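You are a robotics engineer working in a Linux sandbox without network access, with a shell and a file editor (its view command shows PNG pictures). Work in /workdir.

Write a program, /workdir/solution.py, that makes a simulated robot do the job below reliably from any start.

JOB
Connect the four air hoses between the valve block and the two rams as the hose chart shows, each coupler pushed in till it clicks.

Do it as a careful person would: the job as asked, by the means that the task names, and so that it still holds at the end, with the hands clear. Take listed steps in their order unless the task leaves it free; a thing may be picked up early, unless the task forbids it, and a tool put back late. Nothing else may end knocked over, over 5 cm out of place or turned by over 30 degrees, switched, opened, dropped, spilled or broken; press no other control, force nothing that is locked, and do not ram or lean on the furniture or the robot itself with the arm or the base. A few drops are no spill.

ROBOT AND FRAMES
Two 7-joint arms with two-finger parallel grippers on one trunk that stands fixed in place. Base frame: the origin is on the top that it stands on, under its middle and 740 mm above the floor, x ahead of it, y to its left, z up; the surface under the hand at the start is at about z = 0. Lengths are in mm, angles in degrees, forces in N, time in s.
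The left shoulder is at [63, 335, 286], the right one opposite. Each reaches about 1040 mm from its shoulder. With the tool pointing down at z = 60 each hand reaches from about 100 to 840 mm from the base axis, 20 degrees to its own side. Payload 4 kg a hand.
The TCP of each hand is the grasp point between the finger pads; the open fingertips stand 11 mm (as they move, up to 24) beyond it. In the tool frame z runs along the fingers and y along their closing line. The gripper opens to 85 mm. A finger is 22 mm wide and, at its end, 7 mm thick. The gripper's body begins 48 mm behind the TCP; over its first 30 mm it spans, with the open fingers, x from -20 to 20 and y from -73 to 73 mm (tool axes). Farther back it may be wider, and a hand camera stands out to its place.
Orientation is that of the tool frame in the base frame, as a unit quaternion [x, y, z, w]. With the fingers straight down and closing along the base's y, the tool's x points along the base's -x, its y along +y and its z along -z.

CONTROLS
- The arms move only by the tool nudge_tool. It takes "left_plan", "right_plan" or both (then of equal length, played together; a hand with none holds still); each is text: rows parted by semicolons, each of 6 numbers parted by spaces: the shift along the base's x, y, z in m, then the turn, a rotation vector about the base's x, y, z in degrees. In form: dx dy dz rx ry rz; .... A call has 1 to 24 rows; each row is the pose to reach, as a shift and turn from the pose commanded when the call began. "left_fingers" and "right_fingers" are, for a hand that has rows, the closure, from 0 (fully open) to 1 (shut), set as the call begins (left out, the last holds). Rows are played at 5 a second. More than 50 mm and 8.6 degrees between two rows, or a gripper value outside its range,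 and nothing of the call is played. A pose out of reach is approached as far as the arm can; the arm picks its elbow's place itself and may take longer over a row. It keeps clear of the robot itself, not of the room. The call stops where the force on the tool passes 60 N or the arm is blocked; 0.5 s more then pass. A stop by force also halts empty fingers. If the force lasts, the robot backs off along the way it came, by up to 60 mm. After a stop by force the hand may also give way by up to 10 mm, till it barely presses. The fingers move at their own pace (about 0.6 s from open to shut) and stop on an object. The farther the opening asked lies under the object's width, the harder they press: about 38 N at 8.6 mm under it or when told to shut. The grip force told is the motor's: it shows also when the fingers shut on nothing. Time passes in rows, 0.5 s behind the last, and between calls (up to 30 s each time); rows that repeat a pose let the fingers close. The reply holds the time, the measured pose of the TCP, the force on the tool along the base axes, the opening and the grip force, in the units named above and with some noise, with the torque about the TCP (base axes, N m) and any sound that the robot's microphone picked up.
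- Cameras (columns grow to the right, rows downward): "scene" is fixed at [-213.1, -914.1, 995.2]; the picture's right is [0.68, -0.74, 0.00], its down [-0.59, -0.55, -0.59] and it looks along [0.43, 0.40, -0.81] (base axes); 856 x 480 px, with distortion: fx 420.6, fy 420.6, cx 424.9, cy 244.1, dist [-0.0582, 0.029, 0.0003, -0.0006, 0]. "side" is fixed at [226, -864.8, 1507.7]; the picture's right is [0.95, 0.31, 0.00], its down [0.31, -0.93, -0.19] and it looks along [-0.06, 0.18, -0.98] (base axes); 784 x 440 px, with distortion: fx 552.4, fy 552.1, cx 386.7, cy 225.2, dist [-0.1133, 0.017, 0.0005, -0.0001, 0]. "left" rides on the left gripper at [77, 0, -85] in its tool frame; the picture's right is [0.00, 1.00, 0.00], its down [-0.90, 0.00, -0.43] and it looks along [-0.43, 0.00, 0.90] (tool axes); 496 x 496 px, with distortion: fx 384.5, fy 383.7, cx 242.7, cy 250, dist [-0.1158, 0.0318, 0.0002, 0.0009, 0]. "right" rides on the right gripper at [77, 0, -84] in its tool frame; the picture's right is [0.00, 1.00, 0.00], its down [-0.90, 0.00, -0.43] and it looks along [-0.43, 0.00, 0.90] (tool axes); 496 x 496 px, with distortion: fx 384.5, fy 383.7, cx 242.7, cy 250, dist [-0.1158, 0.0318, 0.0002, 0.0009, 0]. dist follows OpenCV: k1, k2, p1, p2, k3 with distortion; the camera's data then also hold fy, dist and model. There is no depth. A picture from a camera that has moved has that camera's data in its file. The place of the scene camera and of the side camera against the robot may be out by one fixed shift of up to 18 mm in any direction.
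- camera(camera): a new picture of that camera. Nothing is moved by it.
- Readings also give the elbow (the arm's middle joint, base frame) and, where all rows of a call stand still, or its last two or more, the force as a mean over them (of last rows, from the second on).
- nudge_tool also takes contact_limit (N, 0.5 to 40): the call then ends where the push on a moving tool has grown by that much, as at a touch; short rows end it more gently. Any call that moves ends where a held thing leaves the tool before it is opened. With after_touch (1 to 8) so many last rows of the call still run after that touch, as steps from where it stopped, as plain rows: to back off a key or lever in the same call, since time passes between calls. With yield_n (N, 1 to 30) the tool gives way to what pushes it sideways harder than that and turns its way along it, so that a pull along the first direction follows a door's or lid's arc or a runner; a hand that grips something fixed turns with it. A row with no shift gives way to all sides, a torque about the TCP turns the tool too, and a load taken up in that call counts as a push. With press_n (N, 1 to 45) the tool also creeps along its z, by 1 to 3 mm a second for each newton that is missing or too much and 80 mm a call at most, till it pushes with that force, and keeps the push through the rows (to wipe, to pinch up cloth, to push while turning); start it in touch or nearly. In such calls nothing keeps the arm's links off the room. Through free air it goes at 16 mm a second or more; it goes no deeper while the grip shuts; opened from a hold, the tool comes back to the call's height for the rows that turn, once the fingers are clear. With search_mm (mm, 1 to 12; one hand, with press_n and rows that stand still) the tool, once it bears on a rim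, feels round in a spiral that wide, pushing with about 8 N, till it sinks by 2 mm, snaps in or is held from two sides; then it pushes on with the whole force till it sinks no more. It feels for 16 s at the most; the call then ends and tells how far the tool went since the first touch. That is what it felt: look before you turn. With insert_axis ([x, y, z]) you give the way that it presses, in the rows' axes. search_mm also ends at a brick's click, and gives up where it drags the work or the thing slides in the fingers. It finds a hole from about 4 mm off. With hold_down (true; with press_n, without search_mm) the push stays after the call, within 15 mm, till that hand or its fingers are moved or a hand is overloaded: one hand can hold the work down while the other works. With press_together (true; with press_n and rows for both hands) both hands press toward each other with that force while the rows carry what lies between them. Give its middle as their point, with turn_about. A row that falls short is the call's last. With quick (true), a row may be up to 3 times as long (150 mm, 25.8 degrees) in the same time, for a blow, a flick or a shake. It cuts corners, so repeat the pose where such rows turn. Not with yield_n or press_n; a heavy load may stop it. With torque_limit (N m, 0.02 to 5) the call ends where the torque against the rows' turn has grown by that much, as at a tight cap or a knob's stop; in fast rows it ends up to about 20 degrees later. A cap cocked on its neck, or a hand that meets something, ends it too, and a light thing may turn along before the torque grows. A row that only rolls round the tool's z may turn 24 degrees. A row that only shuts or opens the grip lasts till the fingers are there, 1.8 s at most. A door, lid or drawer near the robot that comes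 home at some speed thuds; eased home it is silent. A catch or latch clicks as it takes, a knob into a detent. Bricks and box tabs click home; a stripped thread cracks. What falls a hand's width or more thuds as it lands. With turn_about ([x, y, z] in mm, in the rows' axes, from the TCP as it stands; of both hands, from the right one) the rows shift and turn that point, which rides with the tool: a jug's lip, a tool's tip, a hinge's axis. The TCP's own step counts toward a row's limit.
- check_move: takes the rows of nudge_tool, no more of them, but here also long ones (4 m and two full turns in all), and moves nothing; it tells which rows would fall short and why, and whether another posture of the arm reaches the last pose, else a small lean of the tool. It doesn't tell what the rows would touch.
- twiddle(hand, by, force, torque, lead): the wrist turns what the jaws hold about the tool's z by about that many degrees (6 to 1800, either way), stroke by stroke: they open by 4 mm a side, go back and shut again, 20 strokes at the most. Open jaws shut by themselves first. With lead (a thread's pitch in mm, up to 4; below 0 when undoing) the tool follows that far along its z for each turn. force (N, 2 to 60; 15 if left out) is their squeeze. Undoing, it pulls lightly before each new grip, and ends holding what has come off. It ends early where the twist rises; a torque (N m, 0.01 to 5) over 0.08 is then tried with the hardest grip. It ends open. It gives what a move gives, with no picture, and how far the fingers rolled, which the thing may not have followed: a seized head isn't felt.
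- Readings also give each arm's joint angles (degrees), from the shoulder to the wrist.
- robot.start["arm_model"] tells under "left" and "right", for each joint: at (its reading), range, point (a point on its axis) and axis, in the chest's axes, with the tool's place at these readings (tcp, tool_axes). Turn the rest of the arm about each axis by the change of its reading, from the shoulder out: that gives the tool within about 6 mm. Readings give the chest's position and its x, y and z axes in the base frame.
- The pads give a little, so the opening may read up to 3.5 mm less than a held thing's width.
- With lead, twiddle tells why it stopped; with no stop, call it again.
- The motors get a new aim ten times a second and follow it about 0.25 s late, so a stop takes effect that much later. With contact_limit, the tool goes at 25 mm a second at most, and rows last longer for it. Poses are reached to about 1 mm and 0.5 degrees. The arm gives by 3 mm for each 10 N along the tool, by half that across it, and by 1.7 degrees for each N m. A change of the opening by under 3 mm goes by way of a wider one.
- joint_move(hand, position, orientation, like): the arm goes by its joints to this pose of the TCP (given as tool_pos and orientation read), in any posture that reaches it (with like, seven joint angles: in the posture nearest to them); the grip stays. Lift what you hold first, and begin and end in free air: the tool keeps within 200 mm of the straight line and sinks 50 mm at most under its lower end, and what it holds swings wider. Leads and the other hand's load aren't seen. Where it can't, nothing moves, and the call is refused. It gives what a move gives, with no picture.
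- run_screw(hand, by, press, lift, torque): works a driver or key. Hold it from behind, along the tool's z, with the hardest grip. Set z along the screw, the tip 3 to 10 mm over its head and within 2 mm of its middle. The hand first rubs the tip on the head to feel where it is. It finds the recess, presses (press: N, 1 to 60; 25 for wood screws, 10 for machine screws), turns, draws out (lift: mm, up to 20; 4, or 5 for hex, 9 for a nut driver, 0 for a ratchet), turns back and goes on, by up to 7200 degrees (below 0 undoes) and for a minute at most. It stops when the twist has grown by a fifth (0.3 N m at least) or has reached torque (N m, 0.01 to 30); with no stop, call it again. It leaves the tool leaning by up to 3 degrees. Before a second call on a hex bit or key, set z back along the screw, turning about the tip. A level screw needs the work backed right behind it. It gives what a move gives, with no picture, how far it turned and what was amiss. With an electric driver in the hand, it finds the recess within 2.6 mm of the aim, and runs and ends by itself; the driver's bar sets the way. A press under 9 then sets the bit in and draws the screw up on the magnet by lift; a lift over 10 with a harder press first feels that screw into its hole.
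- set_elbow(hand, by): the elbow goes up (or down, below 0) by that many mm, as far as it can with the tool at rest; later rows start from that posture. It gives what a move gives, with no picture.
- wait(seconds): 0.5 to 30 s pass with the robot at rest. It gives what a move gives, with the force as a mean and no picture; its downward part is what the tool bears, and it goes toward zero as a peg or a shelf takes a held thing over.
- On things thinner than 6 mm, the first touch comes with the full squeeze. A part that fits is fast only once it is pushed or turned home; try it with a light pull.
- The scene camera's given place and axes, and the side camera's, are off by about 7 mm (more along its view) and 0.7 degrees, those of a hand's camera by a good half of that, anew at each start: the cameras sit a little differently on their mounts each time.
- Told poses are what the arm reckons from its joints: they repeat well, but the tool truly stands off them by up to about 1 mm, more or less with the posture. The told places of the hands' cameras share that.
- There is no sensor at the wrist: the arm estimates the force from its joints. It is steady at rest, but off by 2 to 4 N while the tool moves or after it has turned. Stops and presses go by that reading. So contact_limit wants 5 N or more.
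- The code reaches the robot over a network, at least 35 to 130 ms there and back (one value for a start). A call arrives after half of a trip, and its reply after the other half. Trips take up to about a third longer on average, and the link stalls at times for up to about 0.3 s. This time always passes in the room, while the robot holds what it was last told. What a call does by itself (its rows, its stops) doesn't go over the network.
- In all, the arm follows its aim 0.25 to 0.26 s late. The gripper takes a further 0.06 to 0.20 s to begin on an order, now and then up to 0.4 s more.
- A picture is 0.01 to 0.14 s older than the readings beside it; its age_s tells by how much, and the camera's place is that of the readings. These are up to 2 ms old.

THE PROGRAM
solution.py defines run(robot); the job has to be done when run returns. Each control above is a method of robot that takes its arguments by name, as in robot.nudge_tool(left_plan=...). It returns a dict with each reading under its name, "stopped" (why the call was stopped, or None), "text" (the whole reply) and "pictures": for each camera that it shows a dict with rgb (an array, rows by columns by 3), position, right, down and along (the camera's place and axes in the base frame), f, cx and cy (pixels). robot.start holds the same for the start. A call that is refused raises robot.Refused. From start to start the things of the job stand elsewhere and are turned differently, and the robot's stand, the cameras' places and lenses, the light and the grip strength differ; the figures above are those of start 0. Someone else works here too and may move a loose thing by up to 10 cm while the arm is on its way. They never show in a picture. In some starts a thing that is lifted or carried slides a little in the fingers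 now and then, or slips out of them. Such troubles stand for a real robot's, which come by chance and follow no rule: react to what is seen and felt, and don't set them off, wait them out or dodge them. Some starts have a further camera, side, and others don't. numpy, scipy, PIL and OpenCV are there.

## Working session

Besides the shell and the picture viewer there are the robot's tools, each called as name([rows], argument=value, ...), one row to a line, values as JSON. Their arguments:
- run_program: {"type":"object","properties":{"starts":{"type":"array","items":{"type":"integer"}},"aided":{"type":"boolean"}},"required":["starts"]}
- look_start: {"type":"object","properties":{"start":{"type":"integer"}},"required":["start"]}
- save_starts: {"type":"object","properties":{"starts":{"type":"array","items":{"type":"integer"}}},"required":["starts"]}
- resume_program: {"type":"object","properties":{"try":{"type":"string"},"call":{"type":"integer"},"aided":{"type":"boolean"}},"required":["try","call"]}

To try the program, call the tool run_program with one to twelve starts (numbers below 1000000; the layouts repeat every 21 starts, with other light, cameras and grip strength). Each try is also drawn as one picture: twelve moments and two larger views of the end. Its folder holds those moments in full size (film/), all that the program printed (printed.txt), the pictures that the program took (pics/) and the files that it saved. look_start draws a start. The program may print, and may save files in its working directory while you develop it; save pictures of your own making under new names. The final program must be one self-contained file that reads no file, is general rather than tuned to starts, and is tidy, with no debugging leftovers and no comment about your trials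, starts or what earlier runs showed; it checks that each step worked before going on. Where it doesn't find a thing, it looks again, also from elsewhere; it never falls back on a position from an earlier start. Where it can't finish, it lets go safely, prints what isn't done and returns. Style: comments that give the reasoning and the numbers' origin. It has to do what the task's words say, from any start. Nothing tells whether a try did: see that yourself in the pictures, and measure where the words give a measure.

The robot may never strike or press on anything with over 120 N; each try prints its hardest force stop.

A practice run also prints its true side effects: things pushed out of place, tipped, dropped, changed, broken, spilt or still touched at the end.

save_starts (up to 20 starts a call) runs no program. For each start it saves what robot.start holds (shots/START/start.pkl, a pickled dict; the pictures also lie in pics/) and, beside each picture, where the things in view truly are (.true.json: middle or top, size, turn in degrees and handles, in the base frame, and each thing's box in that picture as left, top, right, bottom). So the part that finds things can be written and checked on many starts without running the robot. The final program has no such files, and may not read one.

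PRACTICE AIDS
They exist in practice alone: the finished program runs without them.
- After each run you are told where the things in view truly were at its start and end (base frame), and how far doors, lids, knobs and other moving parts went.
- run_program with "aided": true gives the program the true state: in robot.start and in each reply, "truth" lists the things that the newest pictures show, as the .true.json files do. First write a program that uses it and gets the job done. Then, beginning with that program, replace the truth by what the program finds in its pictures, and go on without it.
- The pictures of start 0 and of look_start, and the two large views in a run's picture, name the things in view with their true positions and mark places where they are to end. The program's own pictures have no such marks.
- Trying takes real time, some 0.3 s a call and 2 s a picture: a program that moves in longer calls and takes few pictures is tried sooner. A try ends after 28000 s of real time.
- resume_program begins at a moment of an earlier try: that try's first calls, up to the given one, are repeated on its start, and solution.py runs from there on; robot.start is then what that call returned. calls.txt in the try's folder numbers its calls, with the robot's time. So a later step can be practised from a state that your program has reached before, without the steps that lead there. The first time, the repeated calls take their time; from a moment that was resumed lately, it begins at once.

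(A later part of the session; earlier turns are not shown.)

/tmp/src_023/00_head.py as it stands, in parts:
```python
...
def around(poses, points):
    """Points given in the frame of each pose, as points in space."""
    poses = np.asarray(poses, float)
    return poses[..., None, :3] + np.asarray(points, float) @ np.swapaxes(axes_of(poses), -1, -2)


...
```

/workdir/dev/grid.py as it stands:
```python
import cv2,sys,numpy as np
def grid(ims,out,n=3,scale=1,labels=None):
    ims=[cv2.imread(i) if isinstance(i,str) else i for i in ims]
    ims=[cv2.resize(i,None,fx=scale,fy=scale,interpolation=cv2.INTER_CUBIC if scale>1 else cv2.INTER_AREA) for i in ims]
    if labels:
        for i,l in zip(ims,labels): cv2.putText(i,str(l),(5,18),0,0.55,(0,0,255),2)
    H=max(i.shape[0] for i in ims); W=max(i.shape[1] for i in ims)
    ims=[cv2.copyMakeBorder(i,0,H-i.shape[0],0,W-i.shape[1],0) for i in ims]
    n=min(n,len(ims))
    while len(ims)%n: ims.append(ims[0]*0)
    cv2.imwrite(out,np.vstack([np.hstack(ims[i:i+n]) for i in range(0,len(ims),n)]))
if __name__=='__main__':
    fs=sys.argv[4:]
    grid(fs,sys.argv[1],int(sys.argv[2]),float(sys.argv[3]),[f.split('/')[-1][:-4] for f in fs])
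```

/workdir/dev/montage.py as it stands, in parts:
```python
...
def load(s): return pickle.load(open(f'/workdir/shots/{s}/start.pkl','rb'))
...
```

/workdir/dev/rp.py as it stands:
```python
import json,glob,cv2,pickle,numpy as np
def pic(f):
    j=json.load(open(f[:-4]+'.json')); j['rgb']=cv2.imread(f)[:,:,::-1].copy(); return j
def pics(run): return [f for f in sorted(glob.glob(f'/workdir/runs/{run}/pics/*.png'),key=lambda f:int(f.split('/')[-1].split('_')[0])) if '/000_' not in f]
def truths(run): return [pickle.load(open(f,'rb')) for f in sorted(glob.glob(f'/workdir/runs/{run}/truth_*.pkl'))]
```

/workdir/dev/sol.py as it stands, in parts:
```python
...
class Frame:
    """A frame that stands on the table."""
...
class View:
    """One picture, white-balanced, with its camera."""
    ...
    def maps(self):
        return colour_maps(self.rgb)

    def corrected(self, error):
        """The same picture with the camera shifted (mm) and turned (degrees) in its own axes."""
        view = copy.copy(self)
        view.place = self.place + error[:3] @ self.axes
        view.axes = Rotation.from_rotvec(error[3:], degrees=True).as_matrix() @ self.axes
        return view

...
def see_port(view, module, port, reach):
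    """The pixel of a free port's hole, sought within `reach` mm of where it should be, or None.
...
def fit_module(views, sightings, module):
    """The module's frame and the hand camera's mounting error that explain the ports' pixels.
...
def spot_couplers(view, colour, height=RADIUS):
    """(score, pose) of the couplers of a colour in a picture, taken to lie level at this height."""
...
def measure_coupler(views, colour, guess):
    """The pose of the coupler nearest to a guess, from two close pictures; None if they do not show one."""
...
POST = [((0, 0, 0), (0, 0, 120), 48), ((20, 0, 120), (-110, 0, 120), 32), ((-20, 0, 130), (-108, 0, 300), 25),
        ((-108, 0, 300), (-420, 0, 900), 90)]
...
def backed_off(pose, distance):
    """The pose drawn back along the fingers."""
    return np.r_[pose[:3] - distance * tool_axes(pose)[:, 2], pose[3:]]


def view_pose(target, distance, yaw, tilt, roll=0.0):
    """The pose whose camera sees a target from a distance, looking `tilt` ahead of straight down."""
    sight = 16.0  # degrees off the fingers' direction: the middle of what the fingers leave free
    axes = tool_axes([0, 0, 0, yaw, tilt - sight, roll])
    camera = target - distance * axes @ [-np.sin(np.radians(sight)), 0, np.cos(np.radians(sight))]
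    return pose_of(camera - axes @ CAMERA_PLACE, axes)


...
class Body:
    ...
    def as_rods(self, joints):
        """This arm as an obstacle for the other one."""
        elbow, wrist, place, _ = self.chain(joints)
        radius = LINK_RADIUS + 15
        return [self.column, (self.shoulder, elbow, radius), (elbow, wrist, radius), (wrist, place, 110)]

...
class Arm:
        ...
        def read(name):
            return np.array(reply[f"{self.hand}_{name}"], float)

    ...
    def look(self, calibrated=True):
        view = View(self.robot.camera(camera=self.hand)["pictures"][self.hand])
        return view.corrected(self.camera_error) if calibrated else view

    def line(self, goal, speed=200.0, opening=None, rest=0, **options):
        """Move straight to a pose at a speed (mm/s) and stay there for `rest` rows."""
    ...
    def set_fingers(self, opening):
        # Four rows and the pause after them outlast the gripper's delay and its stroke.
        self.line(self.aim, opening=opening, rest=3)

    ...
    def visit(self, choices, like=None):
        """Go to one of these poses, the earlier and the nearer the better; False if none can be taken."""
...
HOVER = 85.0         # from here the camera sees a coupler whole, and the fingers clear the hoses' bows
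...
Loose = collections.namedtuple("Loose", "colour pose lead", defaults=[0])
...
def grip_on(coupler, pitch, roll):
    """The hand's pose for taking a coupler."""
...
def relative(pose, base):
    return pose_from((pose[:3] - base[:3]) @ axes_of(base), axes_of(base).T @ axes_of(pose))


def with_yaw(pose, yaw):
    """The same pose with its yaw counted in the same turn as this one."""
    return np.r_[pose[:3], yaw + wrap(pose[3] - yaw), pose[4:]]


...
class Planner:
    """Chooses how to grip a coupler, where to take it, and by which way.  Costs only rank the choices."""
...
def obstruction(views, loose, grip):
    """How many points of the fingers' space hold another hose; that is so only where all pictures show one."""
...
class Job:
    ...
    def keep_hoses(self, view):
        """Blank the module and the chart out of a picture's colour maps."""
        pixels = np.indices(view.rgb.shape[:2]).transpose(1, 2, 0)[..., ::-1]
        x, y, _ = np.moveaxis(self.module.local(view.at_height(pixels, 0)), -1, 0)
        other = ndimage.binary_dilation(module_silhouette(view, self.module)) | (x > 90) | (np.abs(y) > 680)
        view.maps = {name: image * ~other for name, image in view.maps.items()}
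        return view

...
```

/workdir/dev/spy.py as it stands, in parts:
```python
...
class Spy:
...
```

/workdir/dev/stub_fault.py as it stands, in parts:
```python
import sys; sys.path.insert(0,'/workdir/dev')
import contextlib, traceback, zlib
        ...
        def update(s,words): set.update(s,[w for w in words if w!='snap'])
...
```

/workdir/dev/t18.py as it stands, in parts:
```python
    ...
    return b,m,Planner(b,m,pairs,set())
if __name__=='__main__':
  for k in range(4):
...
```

View /workdir/view/a.png

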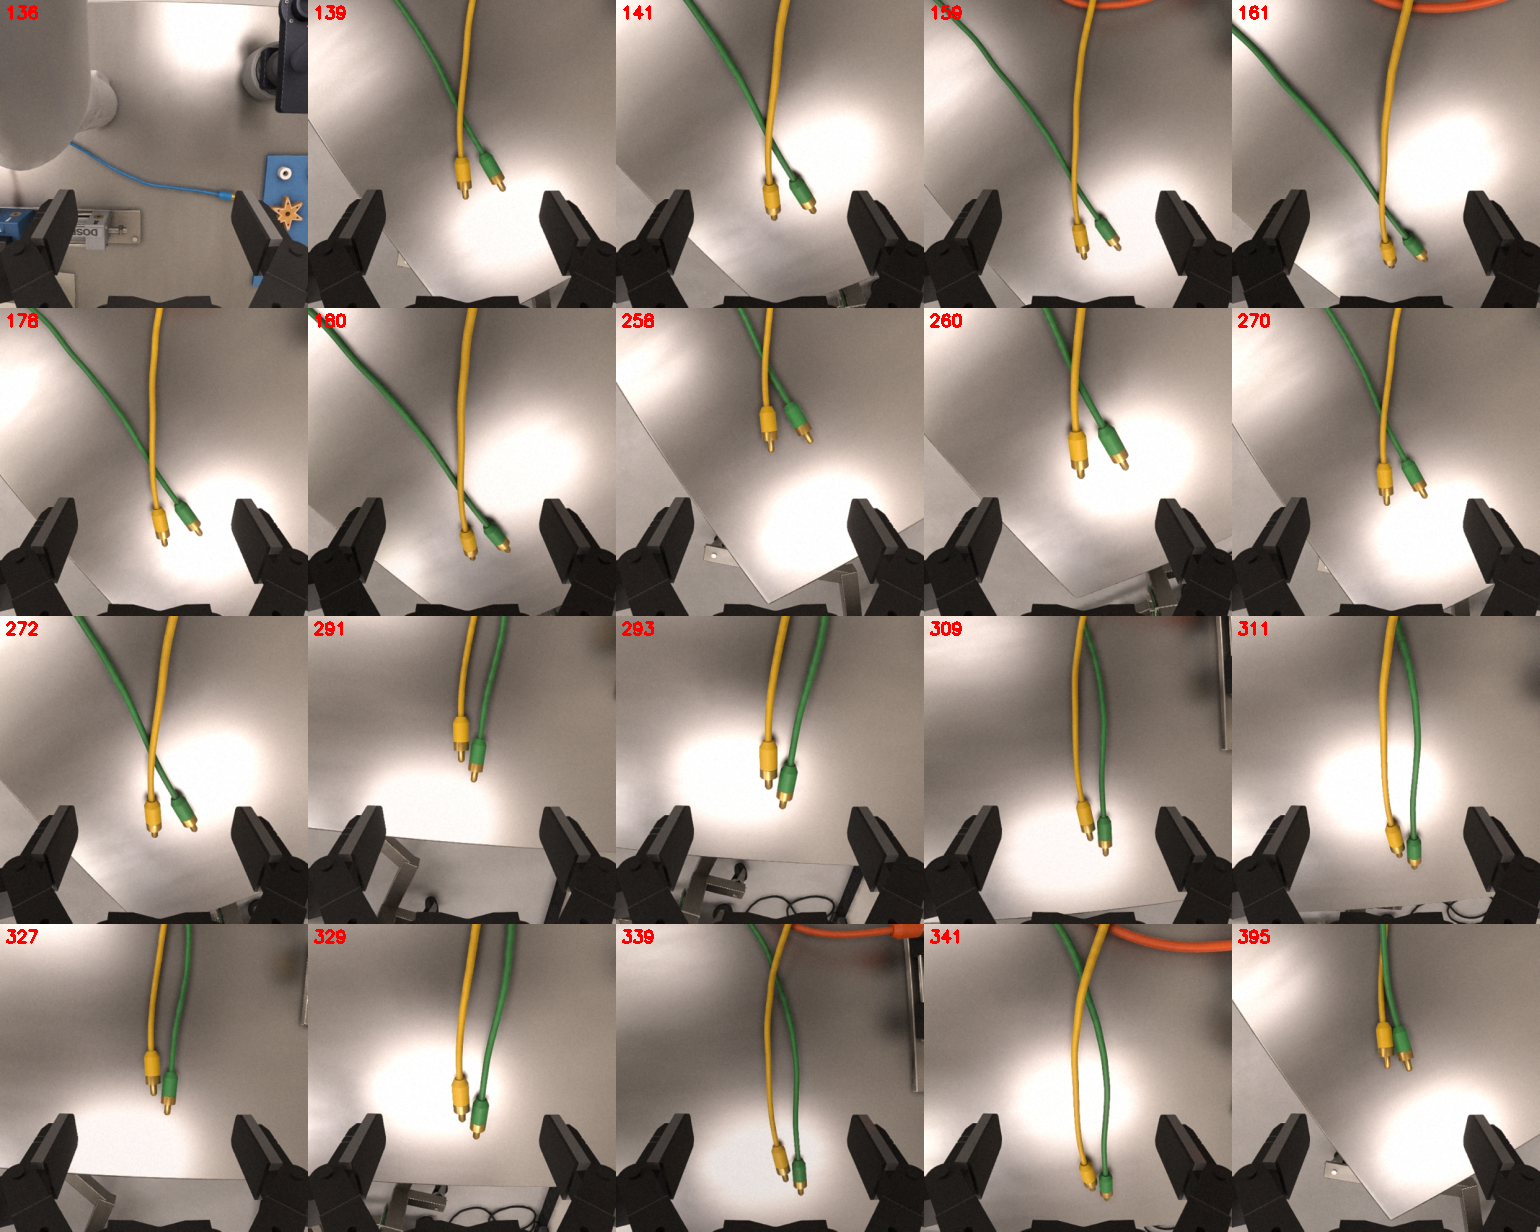

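```bash
cd /workdir; cat dev/stub_fault.py; cat dev/spy.py; cat > dev/t28.py <<'EOF'
import sys,glob; sys.path.insert(0,'/workdir/dev')
import rp,numpy as np,sol
from sol import *
np.set_printoptions(precision=1,suppress=True,linewidth=200)
run='023_start119'
cams=[int(l.split()[0]) for l in open(f'/workdir/runs/{run}/calls.txt') if 'camera' in l]
P=rp.pics(run)
raw=lambda n: View(rp.pic(P[cams.index(n)]))
views=[raw(n) for n in (7,9,11,13,15)]
module,error=Frame(269.5,-550,0),np.zeros(6)
for reach in (18,5):
    s=[(i,p,see_port(v.corrected(error),module,p,reach)) for i,v in enumerate(views) for p in range(8)]
    s=[x for x in s if x[2] is not None]
    module,error,m=fit_module(views,s,module)
print(module.origin,module.yaw,error)
j=Job.__new__(Job); j.module=module
V=lambda n: j.keep_hoses(raw(n).corrected(error))
if __name__=='__main__':
  for a,b in ((127,129),(139,141),(258,260),(291,293),(327,329),(395,397),(413,415),(516,518)):
    vs=[V(a),V(b)]
    out={}
    for c in ('yellow','green'):
        sp=spot_couplers(vs[0],c)
        if not sp: print(a,c,'none'); continue
        p=measure_coupler(vs,c,sp[0][1]); out[c]=p
        if p is not None: print(a,c,p,obstruction(vs,Loose(c,p),grip_on(p,0,0)))
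    if len(out)==2 and all(v is not None for v in out.values()): print('   rel',relative(out['green'],out['yellow']))
  import cv2
  from grid import grid
  ims=[]
  for n in (311,341,433,489):
    v=V(n); ims+=[v.rgb[...,::-1].clip(0,255).astype(np.uint8), cv2.cvtColor((v.maps['yellow']*255).astype(np.uint8),cv2.COLOR_GRAY2BGR)]
  grid(ims,'/workdir/view/a.png',4,0.8)
EOF
timeout 300 python3 dev/t28.py
```

```text
import sys; sys.path.insert(0,'/workdir/dev')
import contextlib, traceback, zlib
import numpy as np
import sol
from spy import Spy
def run(robot):
    rng=np.random.default_rng(zlib.crc32(np.ascontiguousarray(robot.start['pictures']['scene']['rgb']).tobytes()))
    drops=set(rng.choice(9,2,replace=False).tolist()); count=[0]
    follow=sol.Arm.follow
    def faulty(arm,poses,postures):
        n=count[0]; count[0]+=1
        if n in drops and len(poses)>3:
            k=int(rng.integers(1,len(poses)-1))
            follow(arm,poses[:k+1],postures[:k+1])
            print(f'FAULT: dropped in carry {n} at {k}/{len(poses)} z={poses[k][2]:.0f}')
            arm.set_fingers(30); arm.set_fingers(0)
            follow(arm,poses[k:],postures[k:])
        else: follow(arm,poses,postures)
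    sol.Arm.follow=faulty
    deaf=int(rng.integers(0,8)); pushes=[0]; push_home=sol.Job.push_home
    class Deaf(set):
        def update(s,words): set.update(s,[w for w in words if w!='snap'])
    def faulty_push(job,*a):
        pushes[0]+=1
        if pushes[0]-1==deaf: print('FAULT: deaf'); job.arm.heard=Deaf()
        try: return push_home(job,*a)
        finally: job.arm.heard=set(job.arm.heard)
    sol.Job.push_home=faulty_push
    with open('log.txt', 'w', buffering=1) as f, contextlib.redirect_stdout(f):
        try:
            sol.run(Spy(robot))
        except Exception:
            traceback.print_exc(file=f)
    sol.Arm.follow=follow; sol.Job.push_home=push_home
    print(''.join(l[:70].rstrip()+'\n' for l in open('log.txt') if l.startswith(('FAULT','blue','green','orange','yellow','All','Not','Trace')) and 'connected to' not in l)[-700:])
"""Development wrapper: logs each call and keeps every picture with the truth beside it."""
import time, pickle, numpy as np
np.set_printoptions(precision=1, suppress=True, linewidth=220)
class Spy:
    def __init__(s, robot, quiet=False):
        s.r = robot; s.start = robot.start; s.Refused = robot.Refused; s.n = 0; s.t0 = time.time(); s.truth = robot.start.get('truth'); s.quiet = quiet
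    def __getattr__(s, name):
        f = getattr(s.r, name)
        def call(**k):
            t = time.time(); s.n += 1
            if s.n > 520 or t - s.t0 > 2700: raise RuntimeError('dev guard: too many calls or too long')
            try: r = f(**k)
            except s.Refused as e:
                print(f'  #{s.n} {name} REFUSED {e} {k}'); raise
            if name == 'camera':
                s.truth = r.get('truth')
                if s.truth is not None: pickle.dump(s.truth, open(f'truth_{s.n:03d}.pkl', 'wb'))
                print(f'  #{s.n} camera {k["camera"]} {time.time()-t:.1f}s')
            elif not s.quiet and 'time' in r:
                h = k.get('hand') or ('left' if 'left_plan' in k else 'right')
                more = [l for l in r['text'].split('\n') if not l.startswith(('left_', 'right_', 'chest', 'time', 'right joints', 'left joints'))]
                off = np.abs(np.array(k['like']) - r[h + '_joint angles']).max() if 'like' in k else 0
                print(f"  #{s.n} {name[:5]} {h[0]} t={r['time']:.0f} real={time.time()-t:.1f}/{time.time()-s.t0:.0f} p={np.array(r[h+'_tool_pos'])} F={np.array(r[h+'_contact_force'])} w={r[h+'_width']} q={np.round(r[h+'_joint angles']).astype(int)} dq={off:.0f} {r['stopped'] or ''} {' | '.join(more)}")
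            return r
        return call
[ 269.6 -549.5    0. ] -0.0382233796491588 [-2.4  2.1 -7.5  0.1 -0.2  0.5]
127 yellow [  -9.8 -854.6    8.   245.1   -0.     0. ] 67
127 green [  17.7 -864.2    8.   269.    -0.     0. ] 67
   rel [-2.9 28.9 -0.  23.9  0.  -0. ]
139 yellow [  -9.8 -854.9    8.   245.4   -0.     0. ] 32
139 green [  17.8 -864.3    8.   268.9   -0.     0. ] 55
   rel [-2.9 29.  -0.  23.6  0.  -0. ]
258 yellow [ -10.1 -854.1    8.   244.9   -0.     0. ] 58
258 green [  17.3 -863.6    8.   269.4    0.     0. ] 73
   rel [-3.1 28.9 -0.  24.5  0.  -0. ]
291 yellow [ 109.8 -912.2    8.   275.5   -0.     0. ] 384
291 green [ 129.3 -932.4    8.   268.2   -0.     0. ] 199
   rel [22.  17.4  0.  -7.4  0.   0. ]
327 yellow [ 110.  -912.2    8.   275.9   -0.     0. ] 383
327 green [ 129.5 -932.3    8.   268.3   -0.     0. ] 172
   rel [22.  17.3  0.  -7.7  0.   0. ]
395 yellow [ -11.2 -851.4    8.   242.9   -0.     0. ] 486
395 green [   1.6 -863.4    8.   253.2   -0.     0. ] 449
   rel [ 4.9 16.9 -0.  10.3  0.  -0. ]
413 yellow [ -11.4 -851.6    8.   243.    -0.     0. ] 459
413 green [   1.6 -863.5    8.   253.4   -0.     0. ] 356
   rel [ 4.7 17.  -0.  10.4  0.  -0. ]
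516 yellow none
516 green none
```

View /workdir/view/a.png

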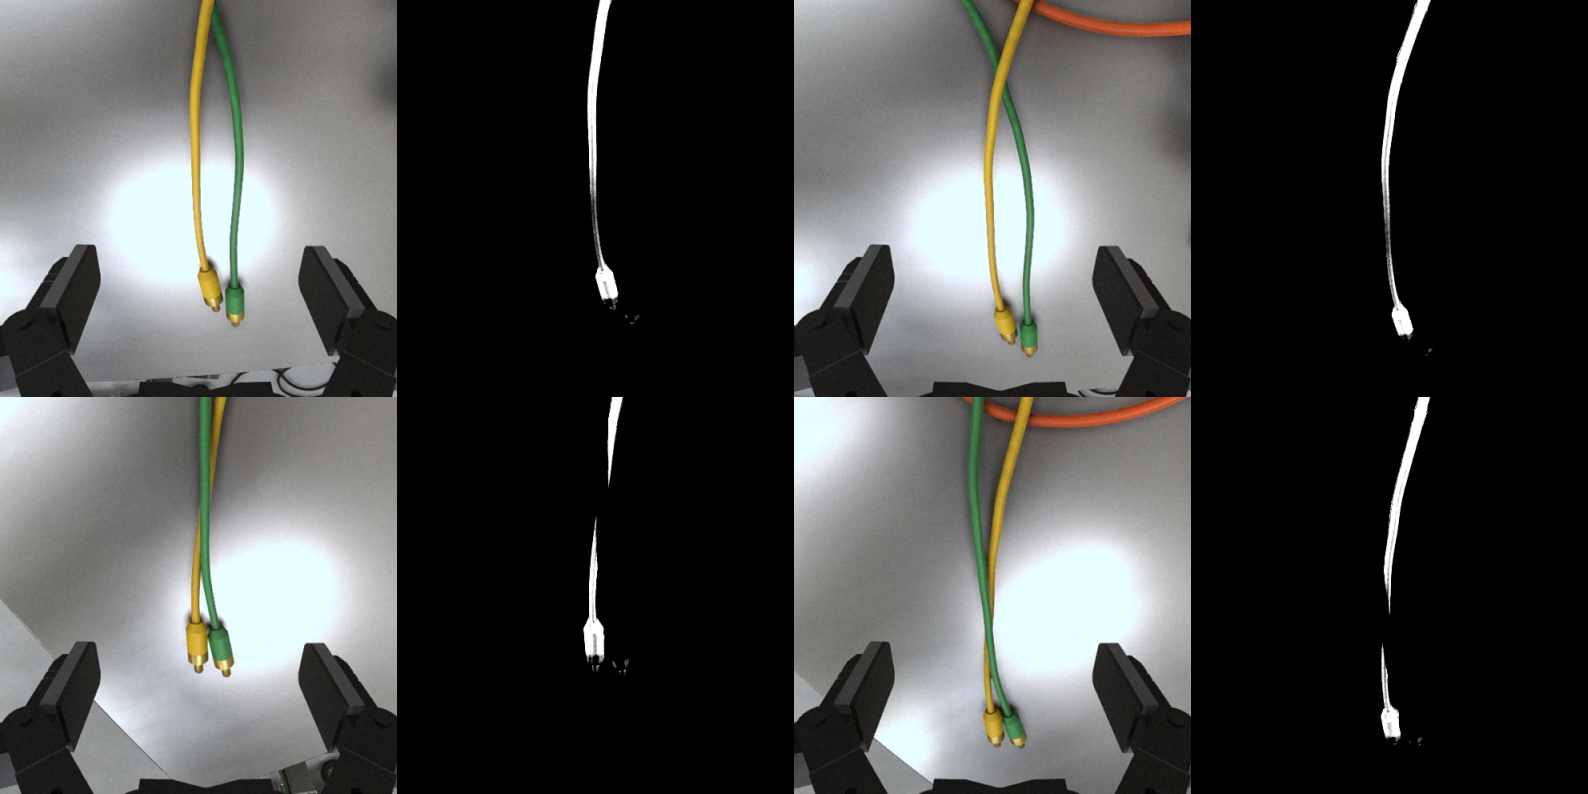

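```bash
cd /workdir; sed -n 372,398p runs/023_start119/calls.txt | tr '\n' ';'; cat > dev/resume_lib.py <<'EOF'
import sys; sys.path.insert(0,'/workdir/dev')
import contextlib, traceback, pickle
import numpy as np
import sol
from sol import *
from spy import Spy
def make_job(robot,module,error,plugged):
    spy=Spy(robot)
    base=pickle.load(open('/workdir/shots/14/start.pkl','rb'))
    spy.start={**base,**robot.start}
    job=Job(spy)
    idle,job.arm=job.arms
    job.arm.body.rods=POST+idle.body.as_rods(idle.joints)
    job.pairs={'blue':(1,2),'green':(0,4),'orange':(3,6),'yellow':(5,7)}
    job.module=job.arm.body.module=module
    job.arm.camera_error=np.array(error,float)
    job.plugged.update(plugged); job.arm.heard.clear()
    job.planner=Planner(job.arm.body,module,job.pairs,job.plugged)
    return job
def two_looks(job,guesses):
    """measure several couplers near the first"""
    arm=job.arm; first=next(iter(guesses.values()))
    arm.line(arm.aim,opening=85)
    hover=backed_off(grip_on(first,0,0),HOVER)
    assert arm.visit([view_pose(first[:3],240,first[3],0)])
    views=[job.keep_hoses(arm.look())]
    arm.line(with_yaw(hover,arm.aim[3]))
    views.append(job.keep_hoses(arm.look()))
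    out={c:measure_coupler(views,c,g) for c,g in guesses.items()}
    a,b=list(out.values())[:2]
    print('SEEN',{c:(None if p is None else p.round(1).tolist()) for c,p in out.items()},'rel',None if a is None or b is None else relative(b,a))
    return out,views
def logged(f):
    with open('log.txt','w',buffering=1) as o, contextlib.redirect_stdout(o):
        try: f()
        except Exception: traceback.print_exc(file=o)
    print(open('log.txt').read()[-6000:])
EOF
cat > solution.py <<'EOF'
import sys; sys.path.insert(0,'/workdir/dev')
from resume_lib import *
def run(robot):
    def go():
        job=make_job(robot,Frame(269.6,-549.5,-0.04),[-2.4,2.1,-7.5,0.1,-0.2,0.5],{1,2,3,4,5,6})
        arm=job.arm
        g={'green':np.array([1.6,-863.4,8,253.2,0,0]),'yellow':np.array([-11.2,-851.4,8,242.9,0,0])}
        for k in range(2):
            g,views=two_looks(job,g)
            grip=grip_on(g['green'],0,0)
            arm.line(backed_off(grip,HOVER),opening=21,rest=2)
            arm.line(backed_off(grip,30))
            arm.line(grip,contact_limit=10)
            print('HIGH',arm.pose[2]-grip[2])
            arm.look()
            if arm.pose[2]-grip[2]<3.5:
                arm.set_fingers(0); print('WIDTH',arm.width); arm.line(backed_off(grip,HOVER),speed=100); arm.look(); return
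            arm.line(backed_off(arm.aim,-2),opening=45,rest=3)
            arm.look()
            arm.line(backed_off(arm.aim,70),speed=100)
        two_looks(job,g)
    logged(go)
EOF
ls shots | tr '\n' ' '
```

```text
372 1150.5 s joint_move;373 1152.2 s joint_move;374 1152.3 s camera;375 1154.2 s nudge_tool;376 1156.0 s nudge_tool;377 1157.4 s nudge_tool;378 1158.6 s nudge_tool;379 1160.0 s nudge_tool;380 1161.4 s nudge_tool;381 1162.5 s nudge_tool;382 1167.1 s joint_move;383 1167.2 s camera;384 1170.7 s joint_move;385 1170.8 s camera;386 1178.0 s joint_move;387 1184.5 s joint_move;388 1184.5 s camera;389 1194.0 s joint_move;390 1196.5 s joint_move;391 1198.9 s joint_move;392 1201.3 s joint_move;393 1204.5 s joint_move;394 1207.6 s joint_move;395 1207.7 s camera;396 1210.3 s joint_move;397 1210.4 s camera;398 1215.4 s nudge_tool;0 1 10 11 12 13 14 15 16 17 18 19 2 20 21 22 23 24 25 3 4 5 6 7 8 9 
```

resume_program(try="023_start119", call=395)

```text
start 119: the program ran to its end; ended at 1249 s after 29 calls; force stops 0; side effects: none; picture: runs/024_start119/film.png
truly, at the start (base frame, mm): blue air hose middle [198.0, -239.0, 4.0]; blue coupler middle [240.0, -62.0, 8.0], turned 170.0 degrees; blue coupler middle [119.0, -404.0, 8.0], turned -29.0 degrees; orange air hose middle [256.0, -760.0, 4.0]; orange coupler middle [261.0, -566.0, 8.0], turned -2.0 degrees; orange coupler middle [238.0, -952.0, 8.0], turned 176.0 degrees; green air hose middle [18.0, -660.0, 4.0]; green coupler middle [1.0, -447.0, 8.0], turned 3.0 degrees; green coupler middle [20.0, -873.0, 8.0], turned -178.0 degrees; yellow air hose middle [187.0, -289.0, 7.0]; yellow coupler middle [123.0, -106.0, 8.0], turned 17.0 degrees; yellow coupler middle [243.0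, -474.0, 8.0], turned -161.0 degrees; hose chart middle [506.0, -602.0, 183.0], turned -94.0 degrees; star cookie middle [385.0, 75.0, 14.0], turned -60.0 degrees; star cookie middle [275.0, 60.0, 14.0], turned 9.0 degrees; sugar topper middle [265.0, 145.0, 31.0], turned -90.0 degrees
truly, at the end (base frame, mm): blue air hose middle [161.0, -443.0, 28.0]; blue coupler middle [259.0, -402.0, 40.0], turned 89.0 degrees; blue coupler middle [259.0, -483.0, 40.0], turned 88.0 degrees; orange air hose middle [163.0, -613.0, 25.0]; orange coupler middle [259.0, -527.0, 40.0], turned -88.0 degrees; orange coupler middle [259.0, -698.0, 40.0], turned -90.0 degrees; green air hose middle [100.0, -687.0, 19.0]; green coupler middle [260.0, -573.0, 40.0], turned 90.0 degrees; green coupler middle [0.0, -871.0, 8.0], turned 165.0 degrees; yellow air hose middle [101.0, -708.0, 17.0]; yellow coupler middle [-18.0, -857.0, 9.0], turned 148.0 degrees
line, as far along as the tool got
HIGH 14.800004686635425
  #9 camera right 1.5s
  #10 nudge r t=1225 real=4.0/35 p=[   2.2 -863.8   37.6] F=[ 0.1  1.1 -0.2] w=45.6 q=[-73  54  42  87 139 -55  20] dq=0  
  #11 camera right 1.4s
  #12 nudge r t=1227 real=1.5/38 p=[   2.2 -863.   107.9] F=[ 0.2  0.4 -1.5] w=45.6 q=[-71  48  46  85 143 -63  18] dq=0  
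  #13 nudge r t=1228 real=1.2/39 p=[   1.9 -863.4  107.3] F=[ 1.8 -0.2 -1. ] w=85.1 q=[-71  48  46  85 143 -63  18] dq=0  
  #14 joint r t=1231 real=2.7/42 p=[ -13.1 -911.4  145.2] F=[-0.6 -1.  -0.7] w=85.1 q=[ -86   62   43   43  144 -100    6] dq=3  
  #15 camera right 1.2s
  #16 nudge r t=1232 real=2.0/45 p=[   2.  -863.4  111.3] F=[-1.7  1.5 -0.3] w=85.1 q=[-69  49  51  85 139 -65  20] dq=0  
  #17 camera right 1.2s
SEEN {'green': [2.3, -862.9, 8.0, 253.0, -0.0, 0.0], 'yellow': [-11.2, -850.8, 8.0, 241.1, -0.0, 0.0]} rel [ -7.6 -16.5   0.  -11.9  -0.    0. ]
  #18 nudge r t=1238 real=5.3/56 p=[   2.9 -862.8  109.7] F=[-0.4  1.4  0.2] w=21.6 q=[-68  50  51  85 140 -65  20] dq=0  
  #19 nudge r t=1239 real=1.2/57 p=[   2.3 -862.4   55. ] F=[-1.   2.   0.8] w=21.6 q=[-70  54  48  87 136 -59  23] dq=0  
  #20 nudge r t=1241 real=4.3/62 p=[   3.3 -863.6   39.3] F=[ 1.6 -1.7 -0.7] w=21.6 q=[-70  55  47  88 134 -58  23] dq=0 stopped in row 1 (right hand): the force on the tool changed by as much as was asked; the commanded pose now lies on the row's line, as far along as the tool got stopped in row 1 (right hand): the force on the tool changed by as much as was asked; the commanded pose now lies on the row's line, as far along as the tool got
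HIGH 14.300061766885904
  #21 camera right 1.5s
  #22 nudge r t=1242 real=3.7/67 p=[   2.9 -862.9   37.4] F=[ 1.6 -1.9  0.8] w=45.6 q=[-70  56  47  88 134 -57  24] dq=0  
  #23 camera right 1.5s
  #24 nudge r t=1244 real=2.8/71 p=[   3.  -862.6  107. ] F=[ 1.6 -0.9 -2.6] w=45.6 q=[-68  50  51  85 139 -65  20] dq=0  
  #25 nudge r t=1245 real=1.3/72 p=[   3.3 -862.9  107.3] F=[ 0.7 -1.2 -2.3] w=85.1 q=[-68  50  51  85 139 -65  20] dq=0  
  #26 joint r t=1248 real=3.0/75 p=[ -11.9 -911.1  145.3] F=[ 1.  -2.8 -1.1] w=85.1 q=[ -84   63   48   43  141 -101    8] dq=2  
  #27 camera right 1.3s
  #28 nudge r t=1249 real=1.9/79 p=[   2.  -863.1  110.2] F=[ 2.3 -1.2 -0.9] w=85.1 q=[-68  50  53  85 137 -66  22] dq=0  
  #29 camera right 1.6s
SEEN {'green': [2.7, -862.5, 8.0, 253.9, -0.0, 0.0], 'yellow': [-13.5, -849.6, 8.0, 240.4, -0.0, 0.0]} rel [ -7.9 -19.2  -0.  -13.5  -0.    0. ]
```

```bash
cd /workdir; cp solution.py dev/exp1.py; cp /tmp/solution_023.py solution.py; cut -c1-200 runs/024_start119/log.txt | head -14; python3 - <<'EOF'
import sys; sys.path.insert(0,'dev')
import rp
from grid import grid
P=rp.pics('024_start119'); print([p.split('/')[-1] for p in P][-12:])
grid(P[-10:],'view/a.png',5,0.64,[p.split('/')[-1][:3] for p in P[-10:]])
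EOF
```

```text
  #1 nudge r t=1209 real=1.1/1 p=[ -39.5 -893.8  145.1] F=[ 2.4 -2.5 -3.3] w=85.1 q=[-90  58  35  50 148 -95  -6] dq=0  
  #2 joint r t=1210 real=1.5/3 p=[ -13.  -912.   145.4] F=[ 0.  -0.2 -4.4] w=85.1 q=[-88  61  34  42 152 -99   3] dq=1  
  #3 camera right 1.2s
  #4 nudge r t=1212 real=3.2/8 p=[   1.1 -864.   109.3] F=[ 4.3 -0.3 -3.8] w=85.1 q=[-72  48  45  84 144 -63  17] dq=0  
  #5 camera right 1.3s
SEEN {'green': [1.4, -863.4, 8.0, 253.1, -0.0, 0.0], 'yellow': [-11.4, -851.4, 8.0, 242.8, -0.0, 0.0]} rel [ -7.7 -15.8  -0.  -10.3  -0.    0. ]
  #6 nudge r t=1220 real=7.5/23 p=[   1.2 -864.   109.4] F=[ 2.4 -0.6 -4.4] w=21.6 q=[-72  48  45  84 144 -63  17] dq=0  
  #7 nudge r t=1222 real=1.9/25 p=[   1.7 -863.1   55.4] F=[ 1.4 -1.1 -2.9] w=21.6 q=[-73  52  43  87 140 -57  20] dq=0  
  #8 nudge r t=1224 real=4.0/29 p=[   2.1 -863.7   39.8] F=[ 0.4  0.  -0.1] w=21.6 q=[-73  54  42  87 139 -55  20] dq=0 stopped in row 1 (right hand): the force on the tool changed by as much as was a
HIGH 14.800004686635425
  #9 camera right 1.5s
  #10 nudge r t=1225 real=4.0/35 p=[   2.2 -863.8   37.6] F=[ 0.1  1.1 -0.2] w=45.6 q=[-73  54  42  87 139 -55  20] dq=0  
  #11 camera right 1.4s
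  #12 nudge r t=1227 real=1.5/38 p=[   2.2 -863.   107.9] F=[ 0.2  0.4 -1.5] w=45.6 q=[-71  48  46  85 143 -63  18] dq=0  
['443_right.png', '446_right.png', '448_right.png', '452_right.png', '454_right.png', '458_right.png', '460_right.png', '464_right.png', '466_right.png', '470_right.png', '472_right.png']
```

View /workdir/view/a.png

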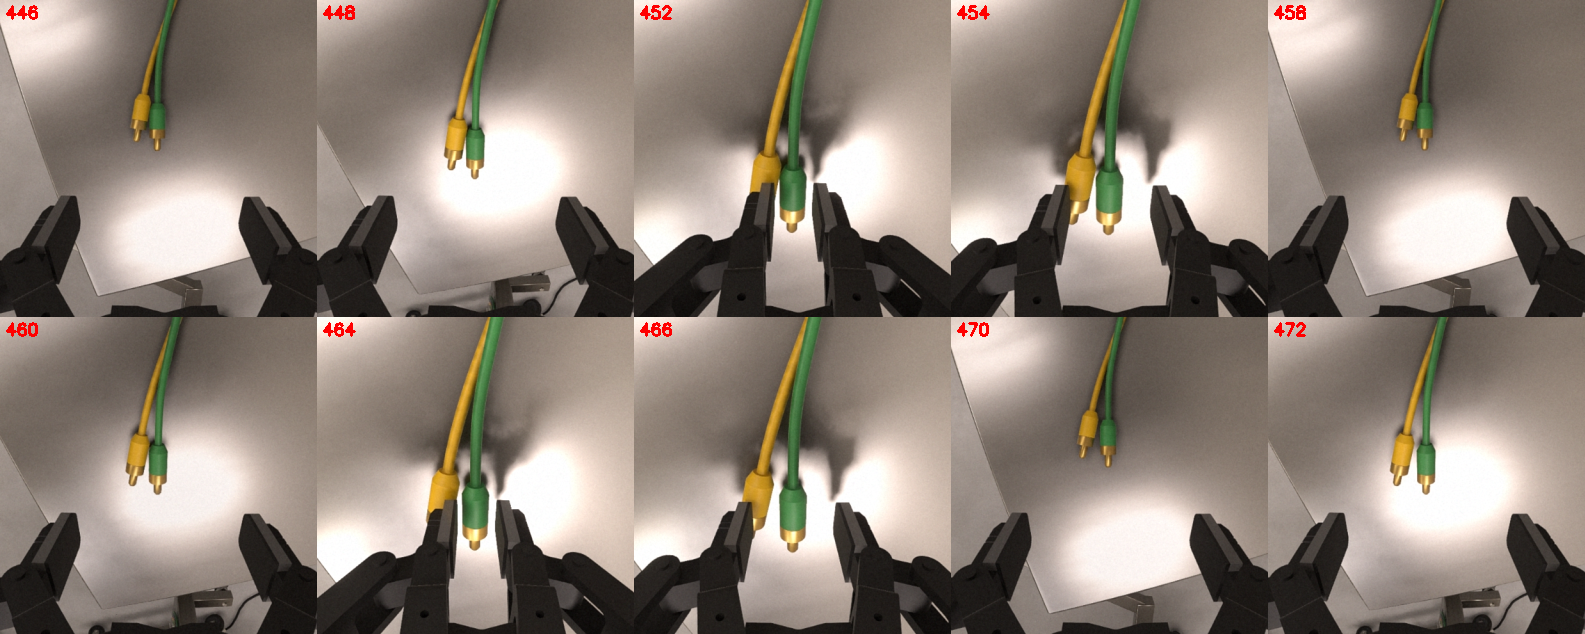

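```bash
cd /workdir; cat > dev/exp2.py <<'EOF'
import sys; sys.path.insert(0,'/workdir/dev')
from resume_lib import *
def run(robot):
    def go():
        job=make_job(robot,Frame(269.6,-549.5,-0.04),[-2.4,2.1,-7.5,0.1,-0.2,0.5],{1,2,3,4,5,6})
        arm=job.arm
        g={'green':np.array([1.6,-863.4,8,253.2,0,0]),'yellow':np.array([-11.2,-851.4,8,242.9,0,0])}
        def see():
            new=two_looks(job,g)[0]
            g.update({c:p for c,p in new.items() if p is not None})
        def moved(p,x,y): return with_yaw(np.r_[around(p,[[x,y,0]])[0],p[3:]],arm.aim[3])
        def squeeze():
            a,b=g['green'],g['yellow']; d=abs(relative(b,a)[1])
            if d<18.5 or d>58: return
            mid=grip_on((a+with_yaw(b,a[3]))/2,0,0); mid=with_yaw(mid,arm.aim[3])
            arm.line(backed_off(mid,60)); arm.line(backed_off(mid,20)); arm.line(mid,contact_limit=10)
            arm.set_fingers(30); arm.set_fingers(45); arm.line(backed_off(mid,HOVER),speed=100); see()
        see()
        for name,target,offset,push,press in (('A','green',5.5,5,10),('D','green',0,0,12),('A','yellow',5.5,5,10),('A0','green',5.5,0,8),
                                       ('D','yellow',0,0,12),('A0','yellow',5.5,0,8),('A3','green',3,5,10),('B','green',0,0,0)):
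            other='green' if target=='yellow' else 'yellow'
            squeeze()
            rel=relative(g[other],g[target]); side=np.sign(rel[1])
            print('TRY',name,target,'rel',rel[[0,1,3]])
            grip=moved(grip_on(g[target],0,0),33*(name=='B'),-side*offset)
            arm.line(backed_off(grip,HOVER),opening=11 if name=='B' else 21,rest=2)
            arm.line(backed_off(grip,22))
            arm.line(grip,contact_limit=10); h=[arm.pose[2]-grip[2]]
            if name=='B':
                arm.set_fingers(0); print('TRY width',arm.width,h)
                arm.line(moved(backed_off(grip,10),0,-side*35),speed=60); arm.line(moved(backed_off(grip,1),0,-side*35),speed=60); arm.set_fingers(18)
            else:
                if push and h[0]>3.5:
                    arm.line(backed_off(arm.aim,-push),speed=20,rest=2); h.append(arm.pose[2]-grip[2])
                if h[-1]>3.5:
                    arm.line(arm.aim,opening=50,rest=5,press_n=press); h.append(arm.pose[2]-grip[2])
                arm.look()
            arm.line(backed_off(grip,HOVER),speed=100)
            see()
            print('TRY heights',np.round(h,1),'after',relative(g[other],g[target])[[0,1,3]])
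    with open('log.txt','w',buffering=1) as o, contextlib.redirect_stdout(o):
        try: go()
        except Exception: traceback.print_exc(file=o)
    print(''.join(l for l in open('log.txt') if not l.startswith(('  #','SEEN'))))
EOF
cp dev/exp2.py solution.py; python3 -m py_compile solution.py
```

```text
(no output)
```

resume_program(try="023_start119", call=395)

```text
start 119: the program ran to its end; ended at 1446 s after 153 calls; force stops 0; side effects: none; picture: runs/025_start119/film.png
truly, at the start (base frame, mm): blue air hose middle [198.0, -239.0, 4.0]; blue coupler middle [240.0, -62.0, 8.0], turned 170.0 degrees; blue coupler middle [119.0, -404.0, 8.0], turned -29.0 degrees; orange air hose middle [256.0, -760.0, 4.0]; orange coupler middle [261.0, -566.0, 8.0], turned -2.0 degrees; orange coupler middle [238.0, -952.0, 8.0], turned 176.0 degrees; green air hose middle [18.0, -660.0, 4.0]; green coupler middle [1.0, -447.0, 8.0], turned 3.0 degrees; green coupler middle [20.0, -873.0, 8.0], turned -178.0 degrees; yellow air hose middle [187.0, -289.0, 7.0]; yellow coupler middle [123.0, -106.0, 8.0], turned 17.0 degrees; yellow coupler middle [243.0, -474.0, 8.0], turned -161.0 degrees; hose chart middle [506.0, -602.0, 183.0], turned -94.0 degrees; star cookie middle [385.0, 75.0, 14.0], turned -60.0 degrees; star cookie middle [275.0, 60.0, 14.0], turned 9.0 degrees; sugar topper middle [265.0, 145.0, 31.0], turned -90.0 degrees
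truly, at the end (base frame, mm): blue air hose middle [161.0, -443.0, 28.0]; blue coupler middle [259.0, -402.0, 40.0], turned 89.0 degrees; blue coupler middle [259.0, -483.0, 40.0], turned 88.0 degrees; orange air hose middle [163.0, -613.0, 25.0]; orange coupler middle [259.0, -527.0, 40.0], turned -87.0 degrees; orange coupler middle [259.0, -698.0, 40.0], turned -92.0 degrees; green air hose middle [101.0, -684.0, 18.0]; green coupler middle [259.0, -573.0, 40.0], turned 88.0 degrees; green coupler middle [14.0, -872.0, 8.0], turned 169.0 degrees; yellow air hose middle [97.0, -702.0, 16.0]; yellow coupler middle [259.0, -618.0, 40.0], turned -89.0 degrees; yellow coupler middle [-29.0, -845.0, 9.0], turned 148.0 degrees
TRY A green rel [ -7.7 -15.8 -10.3]
TRY heights [12.5  7.2 -4.1] after [ -9.8 -26.4 -17.9]
TRY D green rel [ -5.3 -16.1  -7.3]
TRY heights [14.7  7.4] after [ -6.3 -17.4 -11.6]
TRY A yellow rel [ 2.6 18.3 11.6]
TRY heights [11.4  8.2 -4.3] after [-1.5 44.4 24.9]
TRY A0 green rel [ -6.8 -15.6  -6.3]
TRY heights [11.9  4.8] after [ -8.8 -20.1 -11. ]
TRY D yellow rel [ 5.4 16.7  6.1]
TRY heights [14.9  9.1] after [ 5.4 17.4  7.4]
TRY A0 yellow rel [ 5.4 17.4  7.4]
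TRY heights [10.9  1.9] after [ 3.5 36.1 17.3]
TRY A3 green rel [ -9.3 -21.1  -8.6]
TRY heights [ 7.3  6.8 -4. ] after [-18.3 -41.6 -24.4]
TRY B green rel [ -8.1 -15.3  -5.4]
TRY width 7.3 [np.float64(-0.5012271526739944)]
TRY heights [-0.5] after [-18.1 -44.2 -19.6]
```

```bash
cd /workdir; cp /tmp/solution_023.py solution.py; grep -v camera runs/025_start119/log.txt | sed 's/q=\[.*dq=[0-9]*//; s/real=[^ ]*//' | cut -c1-330 | sed -n 4,14p;  grep -v camera runs/025_start119/log.txt | sed 's/q=\[.*dq=[0-9]*//; s/real=[^ ]*//' | cut -c1-200 | grep -A8 "TRY A yellow"; grep -h -A3 "search\|first touch" runs/02[01]*/log.txt | sed 's/q=\[.*dq=[0-9]*//; s/real=[^ ]*//' | cut -c1-260 | head -16; python3 - <<'EOF'
import sys,re; sys.path.insert(0,'dev')
import rp
from grid import grid
P=rp.pics('025_start119')[1:]
L=open('runs/025_start119/log.txt').read().splitlines()
k=0; sel=[]; lab=[]; name=None
for i,l in enumerate(L):
    if l.startswith('TRY') and ' rel ' in l: name=' '.join(l.split()[1:3]); first=True
    if ' camera ' in l:
        if name and first: sel.append(P[k]); lab.append(name); first=False
        k+=1
grid(sel,'view/a.png',4,0.7,lab)
EOF
```

```text
SEEN {'green': [1.8, -863.2, 8.0, 253.0, -0.0, 0.0], 'yellow': [-11.0, -851.2, 8.0, 242.7, -0.0, 0.0]} rel [ -7.7 -15.8   0.  -10.3  -0.    0. ]
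TRY A green rel [ -7.7 -15.8 -10.3]
  #6 nudge r t=1216  p=[   6.8 -865.2  110.5] F=[ 0.9 -1.1 -4.1] w=21.3   
  #7 nudge r t=1217  p=[   6.7 -864.5   46.6] F=[ 2.1 -1.3 -2.3] w=21.6   
  #8 nudge r t=1219  p=[   7.8 -865.9   37.5] F=[-0.3  1.3  2.4] w=21.3  stopped in row 1 (right hand): the force on the tool changed by as much as was asked; the commanded pose now lies on the row's line, as far along as the tool got stopped in row 1 (right hand): the force on the tool changed by as much as was asked; the comma
  #9 nudge r t=1220  p=[   7.6 -864.3   32.2] F=[0.4 1.5 1.6] w=21.6   
  #10 nudge r t=1222  p=[   6.8 -865.1   20.9] F=[1.3 3.5 9.5] w=50.7   
  #12 nudge r t=1224  p=[   6.6 -864.    94.3] F=[ 1.6  0.4 -1.4] w=50.4   
  #13 nudge r t=1225  p=[   6.4 -864.1   94.5] F=[1.  1.1 0.1] w=85.1   
  #14 joint r t=1228  p=[ -13.2 -911.4  145.2] F=[ 1.5 -0.5  0.5] w=85.1   
  #16 nudge r t=1229  p=[   2.3 -862.8  110.6] F=[0.6 0.5 0.8] w=85.1   
TRY A yellow rel [ 2.6 18.3 11.6]
  #40 nudge r t=1272  p=[ -31.  -836.6  110.4] F=[-1.8 -2.5  0.8] w=21.6   
  #41 nudge r t=1272  p=[ -31.1 -837.    47.7] F=[-1.6 -1.3  3. ] w=21.6   
  #42 nudge r t=1274  p=[ -31.7 -837.1   36.4] F=[ 0.  -0.2  0.3] w=21.3  stopped in row 1 (right hand): the force on the tool changed by as much as was asked; the commanded pose now lies on the row's
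  #43 nudge r t=1275  p=[ -31.4 -836.8   33.2] F=[-1.3  2.6  3.5] w=21.3   
  #44 nudge r t=1278  p=[ -30.8 -837.1   20.7] F=[0.4 0.7 2.3] w=50.4   
  #46 nudge r t=1279  p=[ -30.  -835.8   97.9] F=[ 1.3  0.  -2.4] w=50.4   
  #47 nudge r t=1280  p=[ -30.9 -836.2   97.5] F=[-0.8  0.9 -1.2] w=85.1   
  #48 joint r t=1283  p=[ -32.8 -899.1  145.8] F=[-0.3  0.6 -1. ] w=85.1   
```

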